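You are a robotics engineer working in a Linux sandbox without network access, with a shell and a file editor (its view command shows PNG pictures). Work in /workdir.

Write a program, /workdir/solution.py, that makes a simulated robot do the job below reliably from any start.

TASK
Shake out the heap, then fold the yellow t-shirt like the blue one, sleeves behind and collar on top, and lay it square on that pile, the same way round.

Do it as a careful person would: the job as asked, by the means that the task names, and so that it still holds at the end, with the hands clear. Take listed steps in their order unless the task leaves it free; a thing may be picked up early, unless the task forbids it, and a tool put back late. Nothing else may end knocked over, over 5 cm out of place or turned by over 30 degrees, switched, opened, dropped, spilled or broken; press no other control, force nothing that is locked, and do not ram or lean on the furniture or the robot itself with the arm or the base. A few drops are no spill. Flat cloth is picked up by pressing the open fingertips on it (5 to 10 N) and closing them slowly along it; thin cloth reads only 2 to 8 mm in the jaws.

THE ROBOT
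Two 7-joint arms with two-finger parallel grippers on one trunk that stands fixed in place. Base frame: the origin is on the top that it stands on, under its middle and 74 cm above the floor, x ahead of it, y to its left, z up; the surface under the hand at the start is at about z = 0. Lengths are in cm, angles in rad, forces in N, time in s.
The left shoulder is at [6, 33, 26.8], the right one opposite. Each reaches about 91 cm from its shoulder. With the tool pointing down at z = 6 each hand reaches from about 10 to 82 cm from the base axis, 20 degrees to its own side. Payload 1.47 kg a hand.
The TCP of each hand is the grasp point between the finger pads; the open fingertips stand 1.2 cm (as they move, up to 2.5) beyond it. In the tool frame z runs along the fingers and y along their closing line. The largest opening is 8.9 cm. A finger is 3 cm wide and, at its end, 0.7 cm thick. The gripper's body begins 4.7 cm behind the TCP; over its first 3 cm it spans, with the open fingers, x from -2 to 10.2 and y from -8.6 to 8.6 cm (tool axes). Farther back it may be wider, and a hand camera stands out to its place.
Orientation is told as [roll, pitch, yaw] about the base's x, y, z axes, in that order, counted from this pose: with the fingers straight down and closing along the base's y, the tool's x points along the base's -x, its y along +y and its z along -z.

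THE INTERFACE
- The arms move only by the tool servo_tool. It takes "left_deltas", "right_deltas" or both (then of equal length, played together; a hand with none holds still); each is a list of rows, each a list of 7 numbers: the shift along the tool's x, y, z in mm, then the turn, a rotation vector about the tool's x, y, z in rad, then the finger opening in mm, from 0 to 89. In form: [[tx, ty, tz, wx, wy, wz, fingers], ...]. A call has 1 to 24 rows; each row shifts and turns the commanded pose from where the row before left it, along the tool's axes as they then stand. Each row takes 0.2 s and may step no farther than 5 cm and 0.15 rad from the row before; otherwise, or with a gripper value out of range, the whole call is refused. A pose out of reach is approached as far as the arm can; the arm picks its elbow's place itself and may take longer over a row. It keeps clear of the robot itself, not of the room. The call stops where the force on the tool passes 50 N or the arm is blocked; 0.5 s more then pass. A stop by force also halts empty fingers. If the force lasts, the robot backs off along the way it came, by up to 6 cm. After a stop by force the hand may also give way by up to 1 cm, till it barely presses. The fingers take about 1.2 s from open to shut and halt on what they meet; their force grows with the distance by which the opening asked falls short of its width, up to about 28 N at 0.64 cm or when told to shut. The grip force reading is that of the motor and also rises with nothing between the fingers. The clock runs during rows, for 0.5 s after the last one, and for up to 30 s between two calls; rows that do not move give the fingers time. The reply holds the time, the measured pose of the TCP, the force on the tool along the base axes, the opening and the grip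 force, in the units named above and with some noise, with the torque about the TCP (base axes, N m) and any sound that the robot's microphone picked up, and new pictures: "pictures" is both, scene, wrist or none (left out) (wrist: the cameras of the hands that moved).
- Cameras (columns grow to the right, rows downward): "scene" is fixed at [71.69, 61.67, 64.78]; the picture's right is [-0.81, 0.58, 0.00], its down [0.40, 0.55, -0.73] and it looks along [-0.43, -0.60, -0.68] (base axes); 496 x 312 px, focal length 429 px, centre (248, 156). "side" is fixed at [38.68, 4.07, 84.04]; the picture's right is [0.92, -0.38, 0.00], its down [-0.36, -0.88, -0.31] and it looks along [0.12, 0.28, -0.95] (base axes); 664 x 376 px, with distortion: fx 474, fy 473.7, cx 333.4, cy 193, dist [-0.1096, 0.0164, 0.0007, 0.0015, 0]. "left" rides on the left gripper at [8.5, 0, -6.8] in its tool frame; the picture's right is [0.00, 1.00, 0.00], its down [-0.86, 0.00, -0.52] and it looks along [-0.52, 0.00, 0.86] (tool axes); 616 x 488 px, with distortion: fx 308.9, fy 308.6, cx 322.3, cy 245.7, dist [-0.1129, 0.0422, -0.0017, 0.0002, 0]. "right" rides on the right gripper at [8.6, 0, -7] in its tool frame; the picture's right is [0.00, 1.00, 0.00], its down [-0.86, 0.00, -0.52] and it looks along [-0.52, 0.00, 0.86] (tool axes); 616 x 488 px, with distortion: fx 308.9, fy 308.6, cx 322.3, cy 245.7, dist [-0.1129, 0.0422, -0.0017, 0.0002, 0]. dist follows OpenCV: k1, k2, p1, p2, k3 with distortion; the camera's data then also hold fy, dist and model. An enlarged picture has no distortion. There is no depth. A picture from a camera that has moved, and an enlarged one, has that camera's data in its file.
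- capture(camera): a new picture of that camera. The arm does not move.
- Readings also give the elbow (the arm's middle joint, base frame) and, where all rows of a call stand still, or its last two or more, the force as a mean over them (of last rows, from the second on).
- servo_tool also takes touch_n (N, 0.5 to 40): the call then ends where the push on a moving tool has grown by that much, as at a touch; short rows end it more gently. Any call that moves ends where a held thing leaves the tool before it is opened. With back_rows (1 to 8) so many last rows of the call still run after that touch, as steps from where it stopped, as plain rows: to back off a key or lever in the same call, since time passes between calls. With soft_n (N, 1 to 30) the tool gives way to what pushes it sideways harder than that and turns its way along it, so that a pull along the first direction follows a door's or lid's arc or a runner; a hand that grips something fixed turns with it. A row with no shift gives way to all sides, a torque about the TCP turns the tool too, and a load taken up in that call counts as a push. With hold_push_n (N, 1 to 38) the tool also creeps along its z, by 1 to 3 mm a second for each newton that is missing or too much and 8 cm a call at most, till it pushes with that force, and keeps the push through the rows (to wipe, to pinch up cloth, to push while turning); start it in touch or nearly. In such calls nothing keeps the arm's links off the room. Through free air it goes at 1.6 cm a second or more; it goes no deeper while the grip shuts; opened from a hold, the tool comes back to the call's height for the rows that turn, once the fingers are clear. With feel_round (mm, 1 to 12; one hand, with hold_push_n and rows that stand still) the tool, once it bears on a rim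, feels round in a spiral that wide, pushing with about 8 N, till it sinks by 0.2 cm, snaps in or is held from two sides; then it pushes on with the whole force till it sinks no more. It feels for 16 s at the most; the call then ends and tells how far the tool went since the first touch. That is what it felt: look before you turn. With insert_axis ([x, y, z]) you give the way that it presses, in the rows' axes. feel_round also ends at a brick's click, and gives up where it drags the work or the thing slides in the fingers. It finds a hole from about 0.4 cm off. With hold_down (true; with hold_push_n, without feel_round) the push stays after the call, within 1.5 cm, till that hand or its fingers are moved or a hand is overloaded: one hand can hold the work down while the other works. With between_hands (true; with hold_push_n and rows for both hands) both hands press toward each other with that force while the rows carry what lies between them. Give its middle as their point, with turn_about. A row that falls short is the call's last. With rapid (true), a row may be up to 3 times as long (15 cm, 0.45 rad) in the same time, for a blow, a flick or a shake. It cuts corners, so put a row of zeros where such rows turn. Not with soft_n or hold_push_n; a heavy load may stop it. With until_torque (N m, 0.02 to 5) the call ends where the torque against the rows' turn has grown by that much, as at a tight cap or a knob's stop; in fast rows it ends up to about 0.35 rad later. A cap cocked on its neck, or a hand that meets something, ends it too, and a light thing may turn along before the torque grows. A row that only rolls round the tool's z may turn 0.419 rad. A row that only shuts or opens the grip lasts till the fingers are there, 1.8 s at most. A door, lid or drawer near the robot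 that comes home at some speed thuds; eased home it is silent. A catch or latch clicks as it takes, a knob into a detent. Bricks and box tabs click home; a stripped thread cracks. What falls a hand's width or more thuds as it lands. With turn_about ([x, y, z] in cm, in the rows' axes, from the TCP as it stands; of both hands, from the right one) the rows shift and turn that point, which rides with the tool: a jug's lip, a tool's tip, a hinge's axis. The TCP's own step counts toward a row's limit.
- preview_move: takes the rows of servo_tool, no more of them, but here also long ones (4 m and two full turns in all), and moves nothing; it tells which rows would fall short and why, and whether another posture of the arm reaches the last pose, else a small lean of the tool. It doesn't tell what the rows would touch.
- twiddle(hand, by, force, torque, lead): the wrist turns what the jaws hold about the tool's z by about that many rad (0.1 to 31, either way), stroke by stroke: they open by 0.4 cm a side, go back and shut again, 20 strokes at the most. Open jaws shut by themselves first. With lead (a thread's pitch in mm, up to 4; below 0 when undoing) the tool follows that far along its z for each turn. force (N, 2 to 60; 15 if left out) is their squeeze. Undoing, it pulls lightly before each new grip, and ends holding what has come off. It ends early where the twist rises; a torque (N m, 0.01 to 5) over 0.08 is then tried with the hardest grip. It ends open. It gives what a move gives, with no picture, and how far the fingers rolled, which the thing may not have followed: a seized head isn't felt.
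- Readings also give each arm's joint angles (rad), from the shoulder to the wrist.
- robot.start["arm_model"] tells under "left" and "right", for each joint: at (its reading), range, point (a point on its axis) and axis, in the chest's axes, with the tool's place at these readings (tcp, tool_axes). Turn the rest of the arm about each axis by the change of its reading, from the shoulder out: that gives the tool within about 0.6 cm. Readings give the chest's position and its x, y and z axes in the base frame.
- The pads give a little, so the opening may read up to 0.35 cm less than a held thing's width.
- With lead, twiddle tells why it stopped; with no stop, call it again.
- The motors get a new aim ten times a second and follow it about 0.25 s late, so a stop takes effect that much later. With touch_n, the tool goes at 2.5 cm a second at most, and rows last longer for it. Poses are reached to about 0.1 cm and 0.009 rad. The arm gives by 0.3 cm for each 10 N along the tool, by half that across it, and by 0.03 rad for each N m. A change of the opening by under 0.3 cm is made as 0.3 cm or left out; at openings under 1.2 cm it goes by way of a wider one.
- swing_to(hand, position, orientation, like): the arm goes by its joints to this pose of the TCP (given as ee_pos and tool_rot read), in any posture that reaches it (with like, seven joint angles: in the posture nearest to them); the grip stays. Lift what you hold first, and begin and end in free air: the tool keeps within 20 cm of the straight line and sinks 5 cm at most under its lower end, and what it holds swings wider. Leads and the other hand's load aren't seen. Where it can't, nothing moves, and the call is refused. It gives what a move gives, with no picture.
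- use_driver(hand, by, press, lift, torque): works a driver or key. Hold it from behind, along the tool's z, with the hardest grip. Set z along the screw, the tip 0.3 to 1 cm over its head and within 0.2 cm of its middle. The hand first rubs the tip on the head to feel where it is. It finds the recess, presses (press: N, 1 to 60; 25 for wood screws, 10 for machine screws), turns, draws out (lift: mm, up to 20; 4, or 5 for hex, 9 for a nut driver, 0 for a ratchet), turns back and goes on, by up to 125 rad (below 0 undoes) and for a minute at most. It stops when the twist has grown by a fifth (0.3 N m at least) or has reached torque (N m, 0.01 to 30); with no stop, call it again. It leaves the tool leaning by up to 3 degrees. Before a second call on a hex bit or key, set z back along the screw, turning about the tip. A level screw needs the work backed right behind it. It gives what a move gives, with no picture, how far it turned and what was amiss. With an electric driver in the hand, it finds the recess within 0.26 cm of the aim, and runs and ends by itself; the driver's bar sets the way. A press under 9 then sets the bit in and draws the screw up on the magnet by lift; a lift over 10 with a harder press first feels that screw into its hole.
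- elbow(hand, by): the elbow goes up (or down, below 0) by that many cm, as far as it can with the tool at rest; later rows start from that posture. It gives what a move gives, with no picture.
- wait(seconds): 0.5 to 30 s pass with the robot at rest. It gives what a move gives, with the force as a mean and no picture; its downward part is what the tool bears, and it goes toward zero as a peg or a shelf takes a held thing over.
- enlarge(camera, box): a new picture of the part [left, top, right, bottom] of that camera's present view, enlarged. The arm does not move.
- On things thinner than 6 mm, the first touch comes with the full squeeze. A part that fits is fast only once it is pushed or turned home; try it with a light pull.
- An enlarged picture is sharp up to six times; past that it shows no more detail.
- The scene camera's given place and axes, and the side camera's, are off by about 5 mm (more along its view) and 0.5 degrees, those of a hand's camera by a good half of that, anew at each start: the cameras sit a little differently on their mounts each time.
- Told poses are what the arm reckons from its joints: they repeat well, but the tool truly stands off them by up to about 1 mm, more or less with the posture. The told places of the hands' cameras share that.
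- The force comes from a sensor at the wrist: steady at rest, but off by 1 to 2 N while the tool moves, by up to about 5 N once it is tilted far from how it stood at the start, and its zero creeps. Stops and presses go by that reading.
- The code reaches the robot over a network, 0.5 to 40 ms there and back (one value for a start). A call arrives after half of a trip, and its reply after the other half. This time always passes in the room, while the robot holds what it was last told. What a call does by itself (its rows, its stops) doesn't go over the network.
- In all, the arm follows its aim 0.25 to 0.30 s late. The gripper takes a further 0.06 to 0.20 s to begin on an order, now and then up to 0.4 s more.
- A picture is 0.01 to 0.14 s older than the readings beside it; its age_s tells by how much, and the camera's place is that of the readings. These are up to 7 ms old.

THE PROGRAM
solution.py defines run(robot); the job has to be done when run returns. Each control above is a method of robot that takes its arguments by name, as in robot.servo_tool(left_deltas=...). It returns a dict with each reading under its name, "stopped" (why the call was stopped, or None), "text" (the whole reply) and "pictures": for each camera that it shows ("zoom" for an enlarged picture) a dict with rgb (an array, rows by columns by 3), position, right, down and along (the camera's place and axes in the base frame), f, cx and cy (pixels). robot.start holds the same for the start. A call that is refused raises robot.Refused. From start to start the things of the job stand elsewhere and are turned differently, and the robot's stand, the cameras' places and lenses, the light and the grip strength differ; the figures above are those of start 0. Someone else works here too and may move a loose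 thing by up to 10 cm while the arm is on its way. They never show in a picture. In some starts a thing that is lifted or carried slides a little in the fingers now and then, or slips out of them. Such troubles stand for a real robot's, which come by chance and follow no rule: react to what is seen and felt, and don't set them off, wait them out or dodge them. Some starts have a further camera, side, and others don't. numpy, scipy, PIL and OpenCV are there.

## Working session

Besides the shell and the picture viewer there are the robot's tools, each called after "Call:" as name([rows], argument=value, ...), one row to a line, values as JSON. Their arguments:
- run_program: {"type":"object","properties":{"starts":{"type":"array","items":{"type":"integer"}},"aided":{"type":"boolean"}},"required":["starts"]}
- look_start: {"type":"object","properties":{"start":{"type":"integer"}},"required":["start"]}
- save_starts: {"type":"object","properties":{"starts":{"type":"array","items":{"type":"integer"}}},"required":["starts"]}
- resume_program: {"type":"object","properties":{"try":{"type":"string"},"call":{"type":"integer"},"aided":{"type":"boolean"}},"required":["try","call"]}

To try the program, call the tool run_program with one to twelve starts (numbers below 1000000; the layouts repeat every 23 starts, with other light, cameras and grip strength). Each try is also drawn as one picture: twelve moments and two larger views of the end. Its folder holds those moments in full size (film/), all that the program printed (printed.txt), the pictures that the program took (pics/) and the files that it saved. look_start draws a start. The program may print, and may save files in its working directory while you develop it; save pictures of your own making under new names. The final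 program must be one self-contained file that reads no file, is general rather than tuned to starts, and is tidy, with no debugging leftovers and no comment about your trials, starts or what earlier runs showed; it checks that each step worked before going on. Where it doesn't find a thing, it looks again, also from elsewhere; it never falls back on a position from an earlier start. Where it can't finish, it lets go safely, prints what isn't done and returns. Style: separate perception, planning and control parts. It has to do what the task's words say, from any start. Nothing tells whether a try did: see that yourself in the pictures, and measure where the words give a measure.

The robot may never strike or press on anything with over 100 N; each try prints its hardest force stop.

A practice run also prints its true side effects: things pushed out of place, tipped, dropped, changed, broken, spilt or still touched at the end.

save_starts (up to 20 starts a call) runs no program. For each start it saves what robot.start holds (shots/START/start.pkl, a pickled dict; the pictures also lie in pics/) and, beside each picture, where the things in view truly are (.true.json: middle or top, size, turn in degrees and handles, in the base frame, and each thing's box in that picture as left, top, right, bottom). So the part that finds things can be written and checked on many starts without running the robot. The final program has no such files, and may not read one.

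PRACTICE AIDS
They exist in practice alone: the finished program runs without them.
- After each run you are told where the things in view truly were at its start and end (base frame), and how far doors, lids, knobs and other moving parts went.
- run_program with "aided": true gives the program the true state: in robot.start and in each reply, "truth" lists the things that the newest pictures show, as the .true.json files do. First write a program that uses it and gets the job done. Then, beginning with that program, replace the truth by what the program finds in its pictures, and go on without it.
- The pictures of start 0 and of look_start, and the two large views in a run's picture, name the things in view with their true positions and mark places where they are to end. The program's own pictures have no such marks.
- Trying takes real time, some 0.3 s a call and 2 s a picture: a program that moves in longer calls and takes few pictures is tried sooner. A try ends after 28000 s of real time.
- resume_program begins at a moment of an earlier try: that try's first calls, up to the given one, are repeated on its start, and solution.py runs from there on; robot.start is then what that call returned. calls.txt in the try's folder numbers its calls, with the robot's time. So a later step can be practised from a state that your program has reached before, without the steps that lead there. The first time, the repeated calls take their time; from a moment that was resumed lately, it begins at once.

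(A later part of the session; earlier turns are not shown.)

Call:
run_program(starts=[36,37,38,39,44,46,47,48,49,50,52,54], aided=true)

```text
start 36: the program ran to its end; ended at 297 s after 130 calls; force stops 0; side effects: none; picture: runs/024_start36/film.png
truly, at the start (base frame, cm): yellow t-shirt middle [56.2, 25.0, 3.2], its own corners (two of the hem, then the upper outer ends) [[48.3, 24.7, 0.1], [55.6, 25.4, 0.1], [61.0, 15.0, 0.1], [50.9, 32.8, 0.1]], the middle of its top edge [64.6, 22.6, 0.5], 21% lying open
truly, at the end (base frame, cm): yellow t-shirt middle [29.9, -44.3, 5.4], its own corners (two of the hem, then the upper outer ends) [[40.7, -42.2, 4.3], [39.3, -45.2, 5.9], [29.4, -39.8, 6.0], [26.7, -42.6, 5.0]], the middle of its top edge [40.2, -42.9, 5.4], 25% lying open; folded blue t-shirt middle [31.2, -43.4, 3.1], turned -93.0 degrees; folded green t-shirt middle [31.4, -43.7, 1.0], turned -94.0 degrees; checked napkin middle [59.8, -45.4, 2.2], its own corners [[68.6, -39.7, 0.1], [62.5, -50.5, 0.1], [61.9, -53.0, 0.1], [49.1, -33.5, 0.1]], 26% lying open
A step failed: stopped in row 4 (left hand): the held thing left the tool; the commanded pose is now the measured one.
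The yellow shirt lies folded on the pile.

start 37: the program ran to its end; ended at 252 s after 117 calls; force stops 0; side effects: none; picture: runs/024_start37/film.png
truly, at the start (base frame, cm): yellow t-shirt middle [59.1, 36.2, 3.2], its own corners (two of the hem, then the upper outer ends) [[51.7, 39.1, 0.1], [58.6, 36.8, 0.1], [59.5, 25.2, 0.1], [57.3, 45.5, 0.1]], the middle of its top edge [65.8, 30.7, 0.5], 21% lying open
truly, at the end (base frame, cm): yellow t-shirt middle [25.8, -34.2, 5.4], its own corners (two of the hem, then the upper outer ends) [[35.6, -32.6, 4.6], [35.0, -34.4, 5.1], [24.8, -29.3, 6.1], [23.7, -32.2, 5.0]], the middle of its top edge [36.8, -32.9, 4.7], 24% lying open; folded blue t-shirt middle [26.6, -34.0, 3.1], turned -85.0 degrees; checked napkin middle [54.8, -35.4, 2.2], its own corners [[63.7, -29.7, 0.1], [57.5, -40.5, 0.1], [56.9, -43.0, 0.1], [44.1, -23.5, 0.1]], 26% lying open
The yellow shirt lies folded on the pile.

start 38: the program ran to its end; ended at 266 s after 128 calls; force stops 0; side effects: none; picture: runs/024_start38/film.png
truly, at the start (base frame, cm): yellow t-shirt middle [60.5, 18.2, 3.2], its own corners (two of the hem, then the upper outer ends) [[52.7, 16.8, 0.1], [59.8, 18.5, 0.1], [66.7, 9.1, 0.1], [54.0, 25.2, 0.1]], the middle of its top edge [69.1, 17.1, 0.5], 21% lying open
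truly, at the end (base frame, cm): yellow t-shirt middle [25.0, -50.7, 5.3], its own corners (two of the hem, then the upper outer ends) [[35.9, -47.0, 4.6], [34.2, -50.8, 5.0], [23.9, -46.1, 5.9], [23.8, -51.5, 4.7]], the middle of its top edge [34.7, -47.1, 5.1], 26% lying open; folded blue t-shirt middle [25.7, -49.6, 3.1], turned -78.0 degrees; checked napkin middle [54.8, -50.4, 2.2], its own corners [[63.6, -44.7, 0.1], [57.5, -55.5, 0.1], [56.9, -58.0, 0.1], [44.1, -38.5, 0.1]], 26% lying open
The yellow shirt lies folded on the pile.

start 39: the program ran to its end; ended at 256 s after 116 calls; force stops 0; side effects: none; picture: runs/024_start39/film.png
truly, at the start (base frame, cm): yellow t-shirt middle [55.8, 25.2, 3.2], its own corners (two of the hem, then the upper outer ends) [[47.9, 24.7, 0.1], [55.1, 25.6, 0.1], [60.9, 15.4, 0.1], [50.2, 32.8, 0.1]], the middle of its top edge [64.2, 23.1, 0.5], 20% lying open
truly, at the end (base frame, cm): yellow t-shirt middle [30.6, -45.2, 5.4], its own corners (two of the hem, then the upper outer ends) [[41.1, -41.0, 5.3], [39.3, -47.2, 6.0], [29.8, -40.8, 5.5], [29.2, -45.7, 4.7]], the middle of its top edge [41.1, -43.2, 5.1], 25% lying open; folded blue t-shirt middle [31.3, -44.8, 3.1], turned -86.0 degrees; checked napkin middle [59.8, -45.4, 2.2], its own corners [[68.6, -39.7, 0.1], [62.5, -50.5, 0.1], [61.9, -53.0, 0.1], [49.1, -33.5, 0.1]], 26% lying open
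The yellow shirt lies folded on the pile.

start 44: the program ran to its end; ended at 586 s after 240 calls; force stops 0; side effects: none; picture: runs/024_start44/film.png
truly, at the start (base frame, cm): yellow t-shirt middle [59.0, 26.4, 3.2], its own corners (two of the hem, then the upper outer ends) [[51.1, 27.0, 0.1], [58.4, 26.8, 0.1], [62.5, 15.9, 0.1], [54.7, 34.8, 0.1]], the middle of its top edge [67.0, 22.9, 0.5], 20% lying open
truly, at the end (base frame, cm): yellow t-shirt middle [24.0, -49.0, 5.5], its own corners (two of the hem, then the upper outer ends) [[35.7, -49.5, 4.6], [31.4, -52.8, 5.7], [26.6, -44.4, 5.6], [19.5, -48.4, 4.7]], the middle of its top edge [34.5, -48.7, 5.7], 25% lying open; folded blue t-shirt middle [25.9, -48.9, 3.1], turned -105.0 degrees; folded green t-shirt middle [26.1, -49.2, 1.0], turned -106.0 degrees; checked napkin middle [54.8, -50.4, 2.2], its own corners [[63.6, -44.7, 0.1], [57.5, -55.5, 0.1], [56.9, -58.0, 0.1], [44.1, -38.5, 0.1]], 26% lying open
The yellow shirt lies folded on the pile.

start 46: the program ran to its end; ended at 277 s after 119 calls; force stops 0; side effects: none; picture: runs/024_start46/film.png
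truly, at the start (base frame, cm): yellow t-shirt middle [55.0, 26.9, 3.2], its own corners (two of the hem, then the upper outer ends) [[47.2, 27.6, 0.1], [54.4, 27.3, 0.1], [58.4, 16.3, 0.1], [50.8, 35.3, 0.1]], the middle of its top edge [63.0, 23.3, 0.5], 20% lying open
truly, at the end (base frame, cm): yellow t-shirt middle [26.0, -50.4, 5.4], its own corners (two of the hem, then the upper outer ends) [[36.4, -49.6, 5.5], [34.4, -52.9, 5.7], [27.4, -45.7, 5.5], [26.7, -55.3, 5.1]], the middle of its top edge [36.0, -52.0, 5.0], 24% lying open; folded blue t-shirt middle [26.9, -49.3, 3.1], turned -99.0 degrees; folded green t-shirt middle [27.1, -50.0, 1.0], turned -100.0 degrees; checked napkin middle [54.8, -50.4, 2.2], its own corners [[63.6, -44.7, 0.1], [57.5, -55.5, 0.1], [56.9, -58.0, 0.1], [44.1, -38.5, 0.1]], 26% lying open
The yellow shirt lies folded on the pile.

start 47: the program ran to its end; ended at 351 s after 150 calls; force stops 0; side effects: none; picture: runs/024_start47/film.png
truly, at the start (base frame, cm): yellow t-shirt middle [50.2, 25.8, 3.2], its own corners (two of the hem, then the upper outer ends) [[42.6, 23.3, 0.1], [49.4, 25.9, 0.1], [57.5, 17.5, 0.1], [42.9, 31.8, 0.1]], the middle of its top edge [58.8, 25.7, 0.5], 21% lying open
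truly, at the end (base frame, cm): yellow t-shirt middle [27.1, -51.0, 5.3], its own corners (two of the hem, then the upper outer ends) [[38.6, -47.1, 5.7], [37.2, -50.1, 5.2], [25.4, -54.2, 5.6], [23.9, -48.4, 5.4]], the middle of its top edge [36.4, -49.3, 5.0], 26% lying open; folded blue t-shirt middle [27.6, -50.2, 3.1], turned -82.0 degrees; folded green t-shirt middle [28.0, -49.5, 1.0], turned -82.0 degrees; checked napkin middle [54.8, -50.4, 2.2], its own corners [[63.6, -44.7, 0.1], [57.5, -55.5, 0.1], [56.9, -58.0, 0.1], [44.1, -38.5, 0.1]], 26% lying open
A step failed: a place is out of reach.
The yellow shirt lies folded on the pile.

start 48: the program ran to its end; ended at 728 s after 322 calls; force stops 0; side effects: none; picture: runs/024_start48/film.png
truly, at the start (base frame, cm): yellow t-shirt middle [58.9, 17.8, 3.2], its own corners (two of the hem, then the upper outer ends) [[51.5, 14.8, 0.1], [58.1, 17.9, 0.1], [66.7, 10.0, 0.1], [51.2, 23.3, 0.1]], the middle of its top edge [67.6, 18.3, 0.5], 21% lying open
truly, at the end (base frame, cm): yellow t-shirt middle [27.3, -49.7, 5.4], its own corners (two of the hem, then the upper outer ends) [[37.0, -46.5, 5.1], [34.0, -53.2, 5.0], [29.7, -45.3, 6.6], [26.9, -51.9, 4.6]], the middle of its top edge [38.0, -48.0, 4.5], 27% lying open; folded blue t-shirt middle [28.2, -49.1, 3.1], turned -90.0 degrees; folded green t-shirt middle [28.5, -49.1, 1.0], turned -91.0 degrees; checked napkin middle [54.9, -50.2, 2.1], its own corners [[63.6, -44.7, 0.1], [57.5, -55.5, 0.1], [54.1, -64.7, 2.3], [45.4, -37.4, 0.1]], 29% lying open
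A step failed: the folded shirt is not right: it does not lie square on the pile.
The yellow shirt lies folded on the pile.

start 49: the program ran to its end; ended at 377 s after 170 calls; force stops 0; side effects: none; picture: runs/024_start49/film.png
truly, at the start (base frame, cm): yellow t-shirt middle [59.3, 19.9, 3.2], its own corners (two of the hem, then the upper outer ends) [[51.7, 22.3, 0.1], [58.8, 20.5, 0.1], [60.5, 9.0, 0.1], [56.8, 29.1, 0.1]], the middle of its top edge [66.4, 14.9, 0.5], 21% lying open
truly, at the end (base frame, cm): yellow t-shirt middle [28.3, -50.1, 5.3], its own corners (two of the hem, then the upper outer ends) [[38.5, -46.6, 5.0], [37.3, -50.0, 5.5], [28.4, -44.7, 6.2], [31.3, -53.0, 5.1]], the middle of its top edge [38.4, -48.5, 5.1], 25% lying open; folded blue t-shirt middle [28.4, -48.9, 3.1], turned -89.0 degrees; folded green t-shirt middle [28.7, -48.8, 1.0], turned -90.0 degrees; checked napkin middle [54.8, -50.4, 2.2], its own corners [[63.6, -44.7, 0.1], [57.5, -55.5, 0.1], [56.9, -58.0, 0.1], [44.1, -38.5, 0.1]], 26% lying open
A step failed: the folded shirt is not right: it does not lie square on the pile.
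Not done: the yellow shirt does not lie neatly folded on the pile.

start 50: the program ran to its end; ended at 256 s after 114 calls; force stops 0; side effects: none; picture: runs/024_start50/film.png
truly, at the start (base frame, cm): yellow t-shirt middle [65.7, 32.2, 3.2], its own corners (two of the hem, then the upper outer ends) [[57.8, 32.7, 0.1], [65.1, 32.6, 0.1], [69.4, 21.7, 0.1], [61.3, 40.5, 0.1]], the middle of its top edge [73.8, 28.8, 0.5], 21% lying open
truly, at the end (base frame, cm): yellow t-shirt middle [32.3, -44.6, 5.4], its own corners (two of the hem, then the upper outer ends) [[42.6, -43.5, 5.4], [42.1, -45.7, 5.2], [32.6, -38.7, 5.5], [31.7, -42.8, 5.0]], the middle of its top edge [42.9, -43.9, 5.5], 24% lying open; folded blue t-shirt middle [32.5, -45.1, 3.1], turned -86.0 degrees; checked napkin middle [59.8, -45.4, 2.2], its own corners [[68.6, -39.7, 0.1], [62.5, -50.5, 0.1], [61.9, -53.0, 0.1], [49.1, -33.5, 0.1]], 26% lying open
The yellow shirt lies folded on the pile.

start 52: the program ran to its end; ended at 276 s after 129 calls; force stops 0; side effects: none; picture: runs/024_start52/film.png
truly, at the start (base frame, cm): yellow t-shirt middle [61.7, 38.1, 3.2], its own corners (two of the hem, then the upper outer ends) [[53.9, 37.4, 0.1], [61.1, 38.4, 0.1], [67.1, 28.4, 0.1], [56.0, 45.6, 0.1]], the middle of its top edge [70.2, 36.2, 0.5], 20% lying open
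truly, at the end (base frame, cm): yellow t-shirt middle [25.9, -40.5, 5.4], its own corners (two of the hem, then the upper outer ends) [[37.2, -38.7, 4.3], [36.2, -41.7, 5.6], [26.8, -34.7, 5.4], [23.7, -40.7, 4.7]], the middle of its top edge [36.0, -39.8, 5.6], 25% lying open; folded blue t-shirt middle [26.3, -39.6, 3.1], turned -93.0 degrees; checked napkin middle [54.8, -40.4, 2.2], its own corners [[63.6, -34.7, 0.1], [57.5, -45.5, 0.1], [56.9, -48.0, 0.1], [44.1, -28.5, 0.1]], 26% lying open
The yellow shirt lies folded on the pile.

start 54: the program ran to its end; ended at 256 s after 113 calls; force stops 0; side effects: none; picture: runs/024_start54/film.png
truly, at the start (base frame, cm): yellow t-shirt middle [58.5, 34.7, 3.2], its own corners (two of the hem, then the upper outer ends) [[50.7, 33.1, 0.1], [57.8, 35.0, 0.1], [64.8, 25.7, 0.1], [51.9, 41.5, 0.1]], the middle of its top edge [67.1, 33.8, 0.5], 21% lying open
truly, at the end (base frame, cm): yellow t-shirt middle [27.5, -40.3, 5.4], its own corners (two of the hem, then the upper outer ends) [[39.2, -38.7, 5.7], [36.1, -42.1, 6.2], [26.9, -36.4, 6.0], [24.2, -39.8, 4.8]], the middle of its top edge [37.0, -38.7, 6.3], 24% lying open; folded blue t-shirt middle [28.4, -39.4, 3.1], turned -91.0 degrees; checked napkin middle [54.8, -40.4, 2.2], its own corners [[63.6, -34.7, 0.1], [57.5, -45.5, 0.1], [56.9, -48.0, 0.1], [44.1, -28.5, 0.1]], 26% lying open
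The yellow shirt lies folded on the pile.
```

```bash
cd /workdir && ls runs | tail -15 && python3 dev/brief.py 024 2>&1 | cut -c1-260 | head -120
```

```text
021_start35
022_start35
023_start33
024_start36
024_start37
024_start38
024_start39
024_start44
024_start46
024_start47
024_start48
024_start49
024_start50
024_start52
024_start54
36: v1 tips v2 hem v3 turn_round STOP#42 !stopped in row 4 (left hand): the held thing left the tool; the comman let_go set_down v4 sleeves side 1 v5 side -1 v6 in_half v7 !the fingers did not take the cloth in_half 0.7 v8 lay v9 
    check table [49.16, -1.45] -0.04 19.88 16.49 [0.31, 0.2, 0.25, 0.06, 0.49] top 5.6
    
    lift [0.65, 0.68] [[51.0, -1.3, 10.7], [49.7, -3.5, 11.0], [47.2, 3.1, 4.7], [43.9, 0.0, 0.8]]
    v10 
    check pile [-0.25, -0.82] 0.12 19.79 16.5 [0.35, 0.15, 0.4, 0.0, 0.5, 0.91] top 9.4
    pat v11 
    check pile [-0.3, -0.78] 0.14 20.14 16.57 [0.21, 0.13, 0.36, 0.0, 0.53, 1.0] top 8.4
   
37: v1 tips v2 hem v3 sleeves side 1 v4 side -1 v5 in_half v6 lay v7 
    check table [49.57, 6.52] 0.01 20.06 15.76 [0.73, 0.36, 0.37, 0.19, 0.46] top 5.0
    
    lift [0.76, 0.73] [[51.6, 6.6, 9.4], [51.4, 4.5, 10.3], [46.3, 11.7, 4.5], [45.9, 9.0, 1.0]]
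    v8 
    check pile [0.46, -0.26] 0.01 20.51 16.71 [0.35, 0.61, 0.6, 0.06, 0.41, 0.35] top 8.9
    pat v9 
    check pile [0.52, -0.38] -0.0 20.92 16.76 [0.33, 0.38, 0.64, 0.06, 0.42, 0.33] top 7.7
   
38: v1 tips draw_in v2 tips v3 hem v4 sleeves side 1 v5 side -1 v6 in_half v7 lay v8 
    check table [49.65, -0.02] 0.03 20.3 16.64 [0.23, 0.23, 0.32, 0.13, 0.47] top 3.9
    
    lift [0.72, 0.69] [[53.0, 1.0, 10.8], [51.1, -2.9, 10.6], [47.4, 4.7, 4.6], [46.4, -0.7, 0.8]]
    v9 
    check pile [0.02, -0.9] 0.03 20.69 17.34 [0.06, 0.55, 0.34, 0.06, 0.46, 0.5] top 7.4
    pat v10 
    check pile [-0.12, -0.99] 0.02 20.69 17.23 [0.06, 0.39, 0.34, 0.13, 0.46, 0.46] top 7.1
   
39: v1 tips v2 hem v3 sleeves side 1 v4 side -1 v5 in_half v6 lay v7 
    check table [50.09, -0.83] 0.08 20.23 16.58 [0.36, 0.43, 0.39, 0.0, 0.48] top 4.4
    
    lift [0.67, 0.67] [[52.5, 3.2, 10.5], [52.0, -4.3, 10.2], [48.5, 4.5, 4.5], [46.8, -1.0, 0.8]]
    v8 
    check pile [0.28, -0.33] 0.06 20.62 17.11 [0.2, 0.93, 0.41, 0.0, 0.43, 0.43] top 7.9
    pat v9 
    check pile [0.2, -0.35] 0.05 21.07 17.21 [0.08, 0.82, 0.49, 0.19, 0.46, 0.39] top 7.2
   
44: v1 tips v2 hem v3 turn_round v4 hem v5 turn_round v6 hem !a place is out of reach let_go set_down v7 hem !a place is out of reach let_go set_down v8 tail v9 apex tail v10 apex tips v11 hem v12 sleeves side 1 v13 side -1 v14 in_half v15 lay v16 
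    check table [49.44, 0.72] 0.12 19.75 16.48 [0.49, 0.39, 0.41, 0.25, 0.59] top 5.0
    
    lift [0.67, 0.71] [[50.9, 2.3, 11.0], [49.9, -1.7, 9.0], [47.4, 5.7, 3.7], [42.8, 0.1, 1.0]]
    v17 
    check pile [-0.16, -0.34] 0.14 20.52 17.16 [0.19, 0.19, 1.11, 0.5, 0.51, 0.8] top 9.4
    pat v18 
    check pile [-0.25, -0.43] 0.14 20.43 17.22 [0.22, 0.33, 0.57, 0.13, 0.52, 0.79] top 7.6
   
46: v1 tips v2 hem v3 sleeves side 1 v4 side -1 v5 in_half v6 lay v7 
    check table [49.32, 0.9] 0.0 20.64 16.2 [0.3, 0.28, 0.38, 0.25, 0.44] top 3.7
    
    lift [0.48, 0.53] [[51.9, 2.8, 11.1], [50.6, -1.2, 10.5], [47.4, 5.3, 4.6], [47.4, -3.5, 1.6]]
    v8 
    check pile [0.15, -1.21] 0.02 19.81 16.33 [0.26, 0.84, 0.42, 0.19, 0.43, 0.69] top 8.7
    pat v9 
    check pile [-0.02, -1.24] 0.02 20.19 16.2 [0.3, 0.72, 0.44, 0.19, 0.48, 0.72] top 7.2
   
47: v1 tips v2 hem v3 turn_round v4 hem !a place is out of reach let_go set_down v5 hem v6 sleeves side 1 v7 side -1 v8 in_half v9 lay v10 
    check table [46.41, -0.46] 0.01 20.43 16.83 [0.24, 0.14, 0.18, 0.19, 0.52] top 4.1
    
    lift [0.84, 0.76] [[49.0, 0.7, 11.5], [48.3, -2.4, 11.3], [43.3, -2.7, 2.1], [42.1, 2.8, 1.6]]
    v11 
    check pile [0.83, -0.88] 0.05 20.86 17.1 [0.11, 0.26, 0.5, 0.19, 0.48, 0.62] top 8.5
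    pat v12 
    check pile [0.8, -0.89] 0.05 20.99 17.26 [0.05, 0.21, 0.49, 0.12, 0.54, 0.61] top 7.4
   
48: v1 tips draw_in v2 tips v3 hem v4 sleeves side 1 v5 side -1 v6 in_half v7 lay v8 
    check table [49.08, -0.7] 0.04 20.38 16.57 [0.25, 0.16, 0.21, 0.13, 0.47] top 3.6
    
    lift [0.5, 0.94] [[51.6, 0.0, 10.3], [51.8, -3.7, 10.6], [47.1, 3.9, 4.6], [46.7, -0.8, 1.3]]
    v9 
    check pile [0.78, -1.59] 0.09 20.35 17.18 [0.22, 0.77, 0.28, 0.13, 0.47, 1.03] top 7.5
    pat v10 
    check pile [0.72, -1.55] 0.1 20.52 17.09 [0.15, 0.71, 0.3, 0.13, 0.48, 1.08] top 7.1
    !the folded shirt is not right: it does not lie square on the pile let_go v11 fetch tail v12 apex tail !the fingers did not take the cloth let_go set_down v13 tail !the fingers did not take the cloth let_go set_down v14 tail v15 apex tips v16 hem v17 sleev
    check table [49.58, 0.5] 0.07 20.69 17.43 [0.1, 0.44, 0.57, 0.19, 0.45] top 4.6
    
    lift [0.68, 0.72] [[50.3, 2.9, 10.1], [50.2, -3.2, 9.1], [47.8, 3.9, 7.2], [46.7, -1.5, 1.4]]
    v22 
    check pile [0.13, -0.83] 0.04 19.57 18.46 [0.51, 0.3, 0.54, 0.25, 0.41, 0.72] top 8.9
    pat v23 
    check pile [0.18, -0.69] 0.05 20.16 18.51 [0.53, 0.42, 0.56, 0.25, 0.48, 0.72] top 7.4
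   
49: v1 tips v2 apex tail v3 apex tips v4 hem v5 sleeves side 1 v6 side -1 v7 in_half v8 !the fingers did not take the cloth in_half 0.7 v9 lay v10 
    check table [48.4, 0.5] 0.0 19.6 16.6 [0.37, 0.38, 0.17, 0.25, 0.47] top 5.2
    
    lift [0.73, 0.65] [[51.0, 3.1, 11.5], [50.3, -1.3, 10.7], [47.7, 5.9, 6.2], [48.9, -2.9, 5.0]]
    v11 
    check pile [1.04, -1.43] 0.13 19.77 17.0 [0.31, 0.37, 0.39, 0.06, 0.48, 1.09] top 8.3
    pat v12 
    check pile [0.84, -1.32] 0.13 19.95 16.93 [0.23, 0.41, 0.44, 0.12, 0.5, 1.07] top 7.4
    !the folded shirt is not right: it does not lie square on the pile let_go
50: v1 tips v2 hem v3 sleeves side 1 v4 side -1 v5 in_half v6 lay v7 
    check table [50.48, -1.05] -0.02 20.34 15.62 [0.64, 0.58, 0.26, 0.13, 0.45] top 3.7
    
    lift [0.76, 0.53] [[52.1, -0.6, 10.6], [52.1, -2.2, 10.5], [48.8, 5.5, 4.8], [48.1, 2.0, 1.7]]
    v8 
    check pile [0.77, 0.37] -0.0 20.38 15.75 [0.58, 0.42, 0.36, 0.0, 0.45, 0.45] top 7.9
    pat v9 
    check pile [0.63, 0.41] -0.0 20.64 15.79 [0.56, 0.53, 0.35, 0.06, 0.47, 0.46] top 7.2
   
52: v1 tips draw_in v2 tips v3 hem v4 sleeves side 1 v5 side -1 v6 in_half v7 lay v8 
    check table [48.74, 3.16] 0.04 20.15 16.38 [0.26, 0.12, 0.19, 0.06, 0.46] top 3.8
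    
    lift [0.7, 0.93] [[52.0, 5.0, 10.5], [51.0, 0.7, 11.3], [47.5, 8.1, 4.7], [45.2, 2.6, 1.2]]
    v9 
    check pile [0.76, -1.12] 0.06 20.0 16.66 [0.24, 0.44, 0.38, 0.13, 0.48, 0.76] top 7.9
    pat v10 
    check pile [0.93, -1.01] 0.05 20.13 16.58 [0.19, 0.25, 0.35, 0.19, 0.49, 0.71] top 7.3
   
54: v1 tips v2 hem v3 sleeves side 1 v4 side -1 v5 in_half v6 lay v7 
    check table [48.17, 4.5] 0.08 19.93 16.41 [0.26, 0.19, 0.4, 0.25, 0.53] top 4.5
    
    lift [0.56, 0.64] [[50.3, 5.5, 10.5], [49.3, 1.8, 10.2], [45.7, 8.3, 4.0], [42.3, 4.0, 0.5]]
    v8 
    check pile [0.2, -0.77] 0.06 20.12 16.51 [0.19, 0.29, 0.89, 0.0, 0.52, 0.67] top 9.6
    pat v9 
    check pile [0.48, -0.81] 0.07 20.71 16.61 [0.16, 0.34, 0.65, 0.31, 0.53, 0.68] top 7.4
   
```

```bash
cd /workdir && wc -l src/*.py && cat src/60_job.py
```

```text
   76 src/00_head.py
  375 src/10_perception.py
  301 src/20_planning.py
  171 src/40_control.py
  108 src/50_skills.py
  439 src/60_job.py
 1470 total


# ----------------------------------------------------------------------------- the job

ATTEMPTS, SPREADS = 5, 12
LAST_ATTEMPT_S, LAST_SPREAD_S = 1100.0, 1600.0


class Job(Skills):
    """The steps of the task; each looks first, checks what the one before has left and ends with empty hands."""

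    def __init__(self, robot):
        super().__init__(robot)
        self.pile = self.pile_top = self.centre = self.ends = None
        self.shaken = False

    @property
    def shirt_length(self):
        return 2 * self.pile.length + 1.0

    @property
    def shirt_width(self):
        return 0.75 * self.shirt_length

    # ---- finding things

    def survey(self):
        """Finds the wall and the pile, and from them the free part of the table."""
        hands = self.hands
        starts = {h: hands.pose(h).p for h in HANDS}
        hands.move({h: Pose((min(p[0], 36.0), side_of(h) * max(side_of(h) * p[1], 22.0), 30.0)) for h, p in starts.items()})
        hands.swing("right", viewing_pose((36, -30, 44), (33, -38, 0)))
        self.find_wall()
        self.find_pile()
        self.centre = np.array([min(self.room.wall, 72.0) - 34.5, np.clip(self.pile.centre[1] + 43.0, 0.0, 8.0)])

    def find_wall(self):
        for y in (22, 4, 34):
            self.hands.swing("left", viewing_pose((42, y, 42), (50, y, 0)))
            depth = free_depth(TopView(self.hands.picture("left"), 0.0, self.hands.pose("left")))
            if depth > 62:
                self.room.wall = depth
                return
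        raise Trouble("no free table was found to fold the shirt on")

    def find_pile(self):
        """Measures the top shirt of the pile from two places."""
        for y in (-38, -52, -16, 16, 40):
            first = find_pile(self.view(hand_for(y), (36, y + 8, 44), (33, y), 3.0))
            if first is None:
                continue
            x, y = first.centre
            hand = hand_for(y)
            second = find_pile(self.view(hand, (x + 4, y, 38), (x - 1, y), 3.0))
            if second is None or second.cut_off:
                continue
            baseline = np.linalg.norm(np.subtract(first.view.picture["position"], second.view.picture["position"])[:2])
            if first.cut_off or baseline < 12:
                first = find_pile(self.view(hand, (x + 8, y - side_of(hand) * 16, 40), (x, y), 3.0))
            if first is None:
                continue
            top = float(np.clip(height_between(first, second), 1.0, 12.0)) + 0.9
            outline = find_pile(TopView(second.view.picture, top - 0.5, second.view.gripper))
            if outline is not None:
                self.pile, self.pile_top = folded_box(outline), top
                return
        raise Trouble("the blue shirt was not found")

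    def look(self, near=None, eye=54.0, height=0.5, bridge=0.4):
        """The whole outline of the yellow shirt; where it is not in full view, from other places too."""
        places = [self.centre if near is None else near] + [self.centre + (x, y) for x in (14, -5) for y in (24, -24)]
        for x, y in places:
            for _ in range(3):
                ahead = min(x + 3, 42.0 if eye > 40 else 56.0)
                shape = find_shirt(self.view(hand_for(y), (ahead, y, eye), (x - 0.2 * eye, y), height), bridge)
                if shape is None:
                    break
                if not shape.cut_off:
                    return shape
                x, y = (shape.outline.min(axis=0) + shape.outline.max(axis=0)) / 2
            eye = 54.0
        raise Trouble("the yellow shirt was not found")

    def look_at_packet(self, near, axis, floor):
        shape = self.look(near, 36.0 + floor / 2, floor + 2.0, bridge=3.5)
        return shape, fit_box(shape, axis)

    # ---- shaking out

    def flatten(self):
        """Shakes the shirt out till it lies flat on its face, collar towards the robot."""
        heaped, by_hem = not self.shaken, 0
        near = self.centre + (16, 22) if heaped else None
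        size = self.shirt_length * self.shirt_width
        for _ in range(SPREADS):
            shape = self.look() if near is None else self.look(near, 38.0, 1.0)
            body = find_body(shape, self.shirt_width)
            hem_free = body is not None and body.misfit < 3.0 and shape.area > 0.62 * size
            flat = hem_free and body.length > 0.93 * self.shirt_length and shape.area > 0.85 * size
            face_up, on_pile = shape.printed >= 15, area_of(self.pile.contains(shape.points)) > 4
            hem = None if heaped or by_hem else find_hem(shape, self.shirt_width)
            ends, self.ends, near = self.ends, None, None
            if flat and self.shaken and not face_up and not on_pile and body.rise[0] < -0.95:
                if by_hem > 2 or min(reach_of_sleeve(shape, body, side)[0] for side in (1, -1)) > 1.5:
                    return shape, body
            if self.hands.time > LAST_SPREAD_S:
                break
            try:
                if on_pile:
                    heaped, by_hem = False, 0
                    self.fetch(shape)
                elif flat and face_up and body.rise[0] < -0.7:
                    self.turn_round(shape, body)
                elif flat or hem_free and by_hem < 2 or hem is not None:
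                    by_hem += 1
                    self.spread_by_hem(*hem_grasps(shape, body if hem_free else hem))
                elif ends is not None:
                    by_hem = 0
                    self.spread_by_apex(shape, ends)
                elif heaped:
                    near = self.spread_by_tips(shape, farthest_tips(shape))
                    heaped = near is not None
                else:
                    by_hem = 0
                    tip = tip_towards(shape, np.linalg.norm(shape.outline - shape.centre, axis=1))
                    self.spread_by_tail(tip_grasp(shape, tip))
            except Trouble:
                self.let_go()
        raise Trouble("the shirt does not lie flat")

    def spread_by_tips(self, shape, tips):
        """Spreads the shirt between two tips, or, if they are out of reach, draws it in and tells where to."""
        left, right = (tip_grasp(shape, tip) for tip in tips)
        by, grasps = squaring_turn(left.spot, right.spot), {}
        for hand, grasp, rival in (("left", left, right), ("right", right, left)):
            later = [((x, self.centre[1] + side_of(hand) * 18, z), by) for x, z in ((15, 35), (55, 1))]
            grasps[hand], strain = aim_freely(self.room, hand, grasp, later, rival.spot)
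            if strain > 0.5:
                return self.draw_in(shape, tips)
        self.pinch(grasps)
        self.spread(0.8 * self.shirt_length, 1.25 * self.shirt_length)
        return None

    def draw_in(self, shape, tips):
        """Drags the shirt by one tip to where both hands reach it, in a bow that keeps that tip on its own side."""
        for hand, side in (("left", 1), ("right", -1), ("left", -1), ("right", 1)):
            bow = [self.centre + (x, side * y) for x, y in ((10, 2), (-2, 6), (-6, 22))]
            grasp, strain = aim_freely(self.room, hand, tip_grasp(shape, tips[side < 0]), [(at(p, 3), 0.0) for p in bow])
            if strain <= 0.5:
                break
        self.pinch({hand: grasp})
        way = [at(p, 3.0) for p in (grasp.spot + 0.1 * (bow[0] - grasp.spot), *bow)] + [at(bow[-1] + (0, side), 0.6)]
        self.hands.move(*(self.poses({hand: point}) for point in way), step=2.5)
        self.check_hold([hand])
        self.release({hand: towards(side * 2.2)})
        return self.centre + (6, side * 14)

    def spread_by_apex(self, shape, ends):
        """Goes on from a shirt that was spread between two ends and does not show its hem."""
        depths = np.abs((shape.outline - ends[0]) @ left_of(unit(ends[1] - ends[0])))
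        apex = tip_towards(shape, depths)
        if depths.max() > 0.55 * self.shirt_length and np.linalg.norm(ends[1] - ends[0]) > 0.95 * self.shirt_length:
            far = tip_towards(shape, np.linalg.norm(shape.outline - apex, axis=1))
            self.spread_by_tips(shape, sorted((apex, far), key=lambda p: -p[1]))
        else:
            self.spread_by_tail(tip_grasp(shape, apex))

    def fetch(self, shape):
        """Takes the shirt off the pile by the tip that lies nearest to the middle of the table."""
        tip = tip_towards(shape, -np.linalg.norm(shape.outline - self.centre - (10, 0), axis=1))
        shape = find_shirt(self.view(hand_for(tip[1]), at(tip, 42), tip - (6, 0), self.pile_top))
        if shape is None:
            raise Missed("the shirt is no longer at the pile")
        grasp = tip_grasp(shape, tip_towards(shape, -np.linalg.norm(shape.outline - tip, axis=1)))
        self.spread_by_tail(replace(grasp, floor=self.pile_top if self.pile.overhang(grasp.spot) < 3.0 else 0.0))

    def spread_by_tail(self, grasp):
        """Dangles the shirt from one tip and spreads it between that and the end that hangs lowest."""
        options = [(*aim_freely(self.room, h, grasp, [(at(self.centre + (0, side_of(h) * 24), 1), 0.0)]), h) for h in HANDS]
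        grasp, _, hand = min(options, key=lambda o: o[1] - 0.01 * side_of(o[2]) * (grasp.edge[1] - self.centre[1]))
        self.pinch({hand: grasp})
        self.trail(hand)
        helper, held = other(hand), self.hands.tip(hand)[:2]
        x, y = self.centre + (0, side_of(helper) * 12)
        shape = find_shirt(self.view(helper, (x + 3, y, 42), (x - 3, y), 0.8))
        if shape is None:
            raise Trouble("the shirt's end was not found")
        distances = np.linalg.norm(shape.outline - held, axis=1)
        if distances.max() < 22:
            raise Trouble("the shirt did not unfold")
        self.pinch({helper: aim_freely(self.room, helper, tip_grasp(shape, tip_towards(shape, distances)))[0]})
        self.spread(0.8 * self.shirt_length, 1.25 * self.shirt_length)

    def trail(self, hand):
        """Shakes the shirt from one hand and draws it out across the table."""
        side, (x, y), hang = side_of(hand), self.centre, 1.25 * self.shirt_length
        start, lean = self.hands.tip(hand), {hand: (0.35, -side * 0.75)}
        up = self.poses({hand: at(start + 0.1 * (at(self.centre, 0) - start), max(start[2], 14.0))})
        self.facing[hand] = -side * 1.0
        self.hands.move({**up, other(hand): self.rest(other(hand))}, self.poses({hand: (x, y + side * 4, 34)}),
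                        self.poses({hand: (x, y - side * 10, hang + 1)}, lean))
        self.shake([hand], [(0, 0, 5), (0, 0, 5), (0, 0, -5), (0, 0, -5)] * 3 + [(0, 0, 0)] * 2)
        self.facing[hand] = -side * math.pi / 2
        self.hands.move(self.poses({hand: (x, y - side * 22, hang - 4)}, lean),
                        self.poses({hand: (x + 2, y + side * 4, 18)}), self.poses({hand: (x + 3, y + side * 24, 2)}))
        self.check_hold([hand])

    def spread_by_hem(self, left, right):
        span, by = np.linalg.norm(left.spot - right.spot), squaring_turn(left.spot, right.spot)
        if not 22 < span < self.shirt_width + 3:
            raise Trouble("the corners of the hem were not found")
        for hand, grasp, rival in (("left", left, right), ("right", right, left)):
            later = [((x, self.centre[1] + side_of(hand) * 14, z), by) for x, z in ((12, 42), (56, 1))]
            aim(self.room, hand, grasp, later, rival.spot)
        self.pinch({"left": left, "right": right})
        self.spread(self.shirt_length - 2.0, span + 2.6)

    def turn_round(self, shape, body):
        """Lays the hem down a quarter turn round, and spreads the shirt with the hands on the other corners."""
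        left, right = (replace(grasp, facing=heading(grasp.inward) - math.pi / 2) for grasp in hem_grasps(shape, body))
        self.pinch({"left": left, "right": right})
        self.facing = dict.fromkeys(HANDS, math.pi / 2)
        x, hang, quarter = self.centre[0], self.shirt_length - 2.0, -math.pi / 2
        way = [(at((left.spot + right.spot) / 2 - (3, 0), 10.0), -squaring_turn(left.spot, right.spot)),
               ((x - 2, 2, hang), 0.0), ((x - 5, 0, hang), quarter / 3), ((x - 6, 0, hang), 2 * quarter / 3)]
        way += [(point, quarter) for point in ((x - 6, 2, hang), (x - 2, 6, 28), (x - 1, 6, 14), (x - 1, 0, 5), (x - 1, -7, 0.7))]
        self.hands.move(*(self.abreast(point, np.linalg.norm(left.spot - right.spot) - 1.0, by) for point, by in way))
        self.check_hold(HANDS)
        far, near = (self.hands.tip(h)[:2] for h in HANDS)
        self.facing, outward = dict.fromkeys(HANDS, 0.0), towards(quarter)
        self.release(dict.fromkeys(HANDS, outward), 4.5, 0.2)
        shape = self.look()
        self.spread_by_hem(*(edge_grasp(shape, end, outward) for end in (near, far)))

    def spread(self, hang, widest):
        """Lifts what both hands hold, shakes it out between them and draws it flat on to the table."""
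        hands, (x, y) = self.hands, self.centre
        left, right = (hands.tip(h)[:2] for h in HANDS)
        middle, span = (left + right) / 2, np.linalg.norm(left - right) - 0.6
        by = squaring_turn(left, right)
        self.facing = {h: facing + by for h, facing in self.facing.items()}

        def both(ahead, z):
            return self.abreast((ahead, y, z), span)

        first, last = at(middle + 0.1 * (self.centre - middle), 10.0), at((0.3 * middle[0] + 0.7 * x, y), 20.0)
        shares = np.linspace(0, 1, 2 + int(abs(by) / 0.4))
        hands.move(*(self.abreast(first + (last - first) * k, span, (k - 1) * by) for k in shares), both(x - 7, hang + 2))
        for _ in range(2):
            span = self.stretch(widest) - 0.5
            self.shake(HANDS, [(5, 0, 3), (5, 0, 3), (-5, 0, -2), (-5, 0, -2)] * 2 + [(0, 0, 0)] * 2)
            if span > 0.8 * widest:
                break
        self.shaken = True
        end = x + self.shirt_length / 2 - 2.0
        start = max(12.0, end - hang - 8.0)
        hands.move(both(start, hang + 2), *(both(start + way, z + 0.7) for way, z in laying_path(hang, end - start)))
        self.check_hold(HANDS)
        self.ends = [hands.tip(h)[:2] for h in HANDS]
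        self.release(dict.fromkeys(HANDS, towards(0.0)), 4.5, 0.2)

    def set_down(self, holding):
        """Brings cloth that hangs from the hands to the middle of the table, and lowers it."""
        hands = self.hands
        middle = np.mean([hands.tip(h) for h in holding], axis=0)
        if middle[2] > 12 and len(holding) == 1:
            free = other(holding[0])
            hands.move(*self.clearing([free]), {free: self.rest(free)})
            self.trail(holding[0])
        elif middle[2] > 12:
            hands.move(*({h: Pose(hands.pose(h).p + at(self.centre + (ahead, 0), z) - middle) for h in holding}
                         for ahead, z in ((0, middle[2]), (12, 5.0))))

    def let_go(self):
        """Sets down whatever the hands still hold, opens them and lifts them off the cloth."""
        hands = self.hands
        holding = [h for h in HANDS if hands.holds(h)]
        with suppress(Trouble):
            hands.play({h: [replace(hands.pose(h), grip=SHUT if h in holding else 40.0)] for h in HANDS})
            if holding:
                self.set_down(holding)
        with suppress(Trouble):
            hands.play({h: [replace(hands.pose(h), grip=40.0)] * 2 for h in HANDS})
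            hands.move({h: Pose(at(hands.pose(h).p, max(18.0, hands.pose(h).p[2]))) for h in HANDS})

    # ---- folding

    @staticmethod
    def insist(step, *arguments):
        """Repeats a step whose pinch missed, each time a little deeper into the cloth."""
        for deeper in (0.0, 0.7):
            with suppress(Missed):
                return step(*arguments, deeper)
        return step(*arguments, 1.4)

    def fold(self, shape, body):
        """Folds a flat shirt; returns the middle of its hem."""
        body = refit_body(shape, body)
        self.ends = None
        self.insist(self.draw_sleeves_out, shape, body)
        for side in (1, -1):
            body = self.insist(self.fold_side, body, side)
        return self.insist(self.fold_in_half, body.rise)

    def draw_sleeves_out(self, shape, body, deeper):
        """Pulls both sleeves apart, which takes the pleats out of the shoulders."""
        if deeper:
            shape = self.look()
        sides = {"left": -1, "right": 1}
        grasps = {h: sleeve_grasp(shape, body, side, deeper) for h, side in sides.items()}
        for hand, grasp in grasps.items():
            aim(self.room, hand, grasp)
        self.pinch(grasps)
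        self.hands.move(self.poses({h: at(grasp.spot, 1.3) for h, grasp in grasps.items()}))
        self.hands.move(self.poses({h: at(body.point(0.73 * body.length, side * 0.545 * self.shirt_length), 0.8)
                                    for h, side in sides.items()}), step=0.5, touch_n=2.5)
        self.check_hold(HANDS)
        self.release({h: left_of(body.rise) * side for h, side in sides.items()}, 3.5, 0.4)

    def fold_over(self, grasps, ends):
        """Pinches edges of the cloth and lays them over to the far side of a fold."""
        self.pinch(grasps)
        paths = {h: folding_path(grasp.spot, ends[h]) for h, grasp in grasps.items()}
        lean = {h: grasp.lean for h, grasp in grasps.items()}
        self.hands.move(*(self.poses(dict(zip(paths, points)), lean) for points in zip(*paths.values())), step=3.0)
        self.check_hold(grasps)
        self.release({h: unit(ends[h][:2] - grasp.spot) for h, grasp in grasps.items()})

    def fold_side(self, body, side, deeper):
        """Folds one side of the body, with its sleeve, on to the back; returns the body as it lay before."""
        shape = self.look()
        if side > 0:
            body = refit_body(shape, body)
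        else:
            body = refit_folded_body(shape, body, side, (body.width + self.pile.width) / 2)
        self.fold_over(*side_fold(self.room, shape, body, side, self.pile.width, deeper))
        return body

    def fold_in_half(self, rise, deeper):
        """Lays the shoulders over on to the hem; returns the middle of that."""
        shape = self.look(height=1.0)
        strip = fit_box(shape, -rise)
        if abs(strip.width - self.pile.width) > 3.0 or strip.length < 0.9 * self.shirt_length:
            raise Trouble("the sides are not folded in to the width of the pile")
        self.fold_over(*half_fold(shape, strip, deeper))
        return strip.point(strip.length / 2)

    # ---- stacking

    def stack(self, hem):
        """Lays the folded shirt on the pile, pats it down and checks the result."""
        self.find_pile()
        self.insist(self.lay_on_pile, hem)
        shape, packet = self.look_at_packet(self.pile.centre, self.pile.axis, self.pile_top)
        reject(stacking_flaws(shape, packet, self.pile), 1.4)
        self.pat(packet)
        shape, packet = self.look_at_packet(self.pile.centre, self.pile.axis, self.pile_top)
        reject(stacking_flaws(shape, packet, self.pile), 1.0)

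    def lay_on_pile(self, hem, deeper):
        """Lifts the folded shirt by two corners and draws it flat on to the pile."""
        pile, reaching = self.pile, other(hand_for(self.pile.centre[1]))
        shape, packet = self.look_at_packet(hem - (pile.length / 2, 0), towards(0.0), 0.0)
        reject(folding_flaws(shape, packet, pile), 1.2)
        grasps = corner_grasps(shape, packet, hem, reaching, deeper)
        spots = {h: packet.local(grasp.spot) for h, grasp in grasps.items()}
        hang = np.mean([along for along, _ in spots.values()]) + packet.length / 2
        clear, across_pile = self.pile_top + hang + 4.8, heading(pile.axis) - side_of(reaching) * math.pi / 2

        def over_table(back, z):
            tips = {h: at(grasp.spot - packet.axis * back, z) for h, grasp in grasps.items()}
            return self.poses(tips, {h: grasp.lean for h, grasp in grasps.items()})

        def over_pile(back, z, tilt):
            """Both hands lean away from the table's edge, and by the tilt also away from the robot."""
            aside = {reaching: 0.65, other(reaching): 0.3}
            tips = {h: at(pile.point(along + 0.3 - back, across), z - 1.5 * math.sin(aside[h]))
                    for h, (along, across) in spots.items()}
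            lean = {h: towards(across_pile) * aside[h] - pile.axis * tilt for h in HANDS}
            return self.poses(tips, lean, facing=dict.fromkeys(HANDS, across_pile))

        flying = [over_pile(0.3 * hang, clear, 0.3), over_pile(hang, clear, 0.55)]
        laying = [over_pile(hang - way, self.pile_top + 2.3 + z, 0.55 * z / hang) for way, z in laying_path(hang, hang)]
        self.approach(grasps, reaching)
        self.pinch(grasps)
        self.hands.move(over_table(0.08 * hang, 0.3 * hang), over_table(0.3 * hang, 0.6 * hang), step=3.0)
        self.check_lift(grasps)
        self.hands.move(over_table(0.6 * hang, hang), over_table(0.7 * hang, clear), *flying, step=3.0)
        self.check_hold(HANDS)
        self.hands.move(*laying, step=2.0)
        self.check_hold(HANDS)
        self.facing = dict.fromkeys(HANDS, across_pile)
        self.release(dict.fromkeys(HANDS, pile.axis), 1.0, 1.6, 40.0)

    def check_lift(self, grasps):
        self.check_hold(HANDS)

    def approach(self, grasps, first):
        """Brings the hands close to their grasps one after the other, the second by its joints with the elbow up."""
        near = {h: self.room.pose(h, at(grasp.spot + (-3, side_of(h) * 9), 14.0), grasp.facing, grip=OPEN)
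                for h, grasp in grasps.items()}
        self.hands.move({first: near[first]})
        with suppress(Trouble):
            self.hands.swing(other(first), near[other(first)])

    def pat(self, packet):
        """Presses the folded shirt down, spot by spot, with the open fingertips."""
        hand, facing = hand_for(packet.centre[1]), heading(packet.axis)

        def over(spot, height):
            return {hand: self.room.pose(hand, at(spot, self.pile_top + height), facing, grip=55.0)}

        leaving = []
        for along in (-0.39, -0.13, 0.13, 0.39):
            for across in (-0.22, 0.22):
                spot = packet.point(along * packet.length, across * packet.width)
                self.hands.move(*leaving, over(spot, 6.5), over(spot, 1.1), step=3.0)
                leaving = [over(spot, 6.5)]
        self.hands.move(*leaving, step=3.0)


def run(robot):
    job = Job(robot)
    try:
        job.survey()
    except Trouble as trouble:
        print(f"Nothing is done: {trouble}.")
        return
    for _ in range(ATTEMPTS):
        try:
            job.stack(job.fold(*job.flatten()))
            print("The yellow shirt lies folded on the pile.")
            return
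        except Trouble as trouble:
            print(f"A step failed: {trouble}.")
            job.let_go()
        if job.hands.time > LAST_ATTEMPT_S:
            break
    print("Not done: the yellow shirt does not lie neatly folded on the pile.")
```

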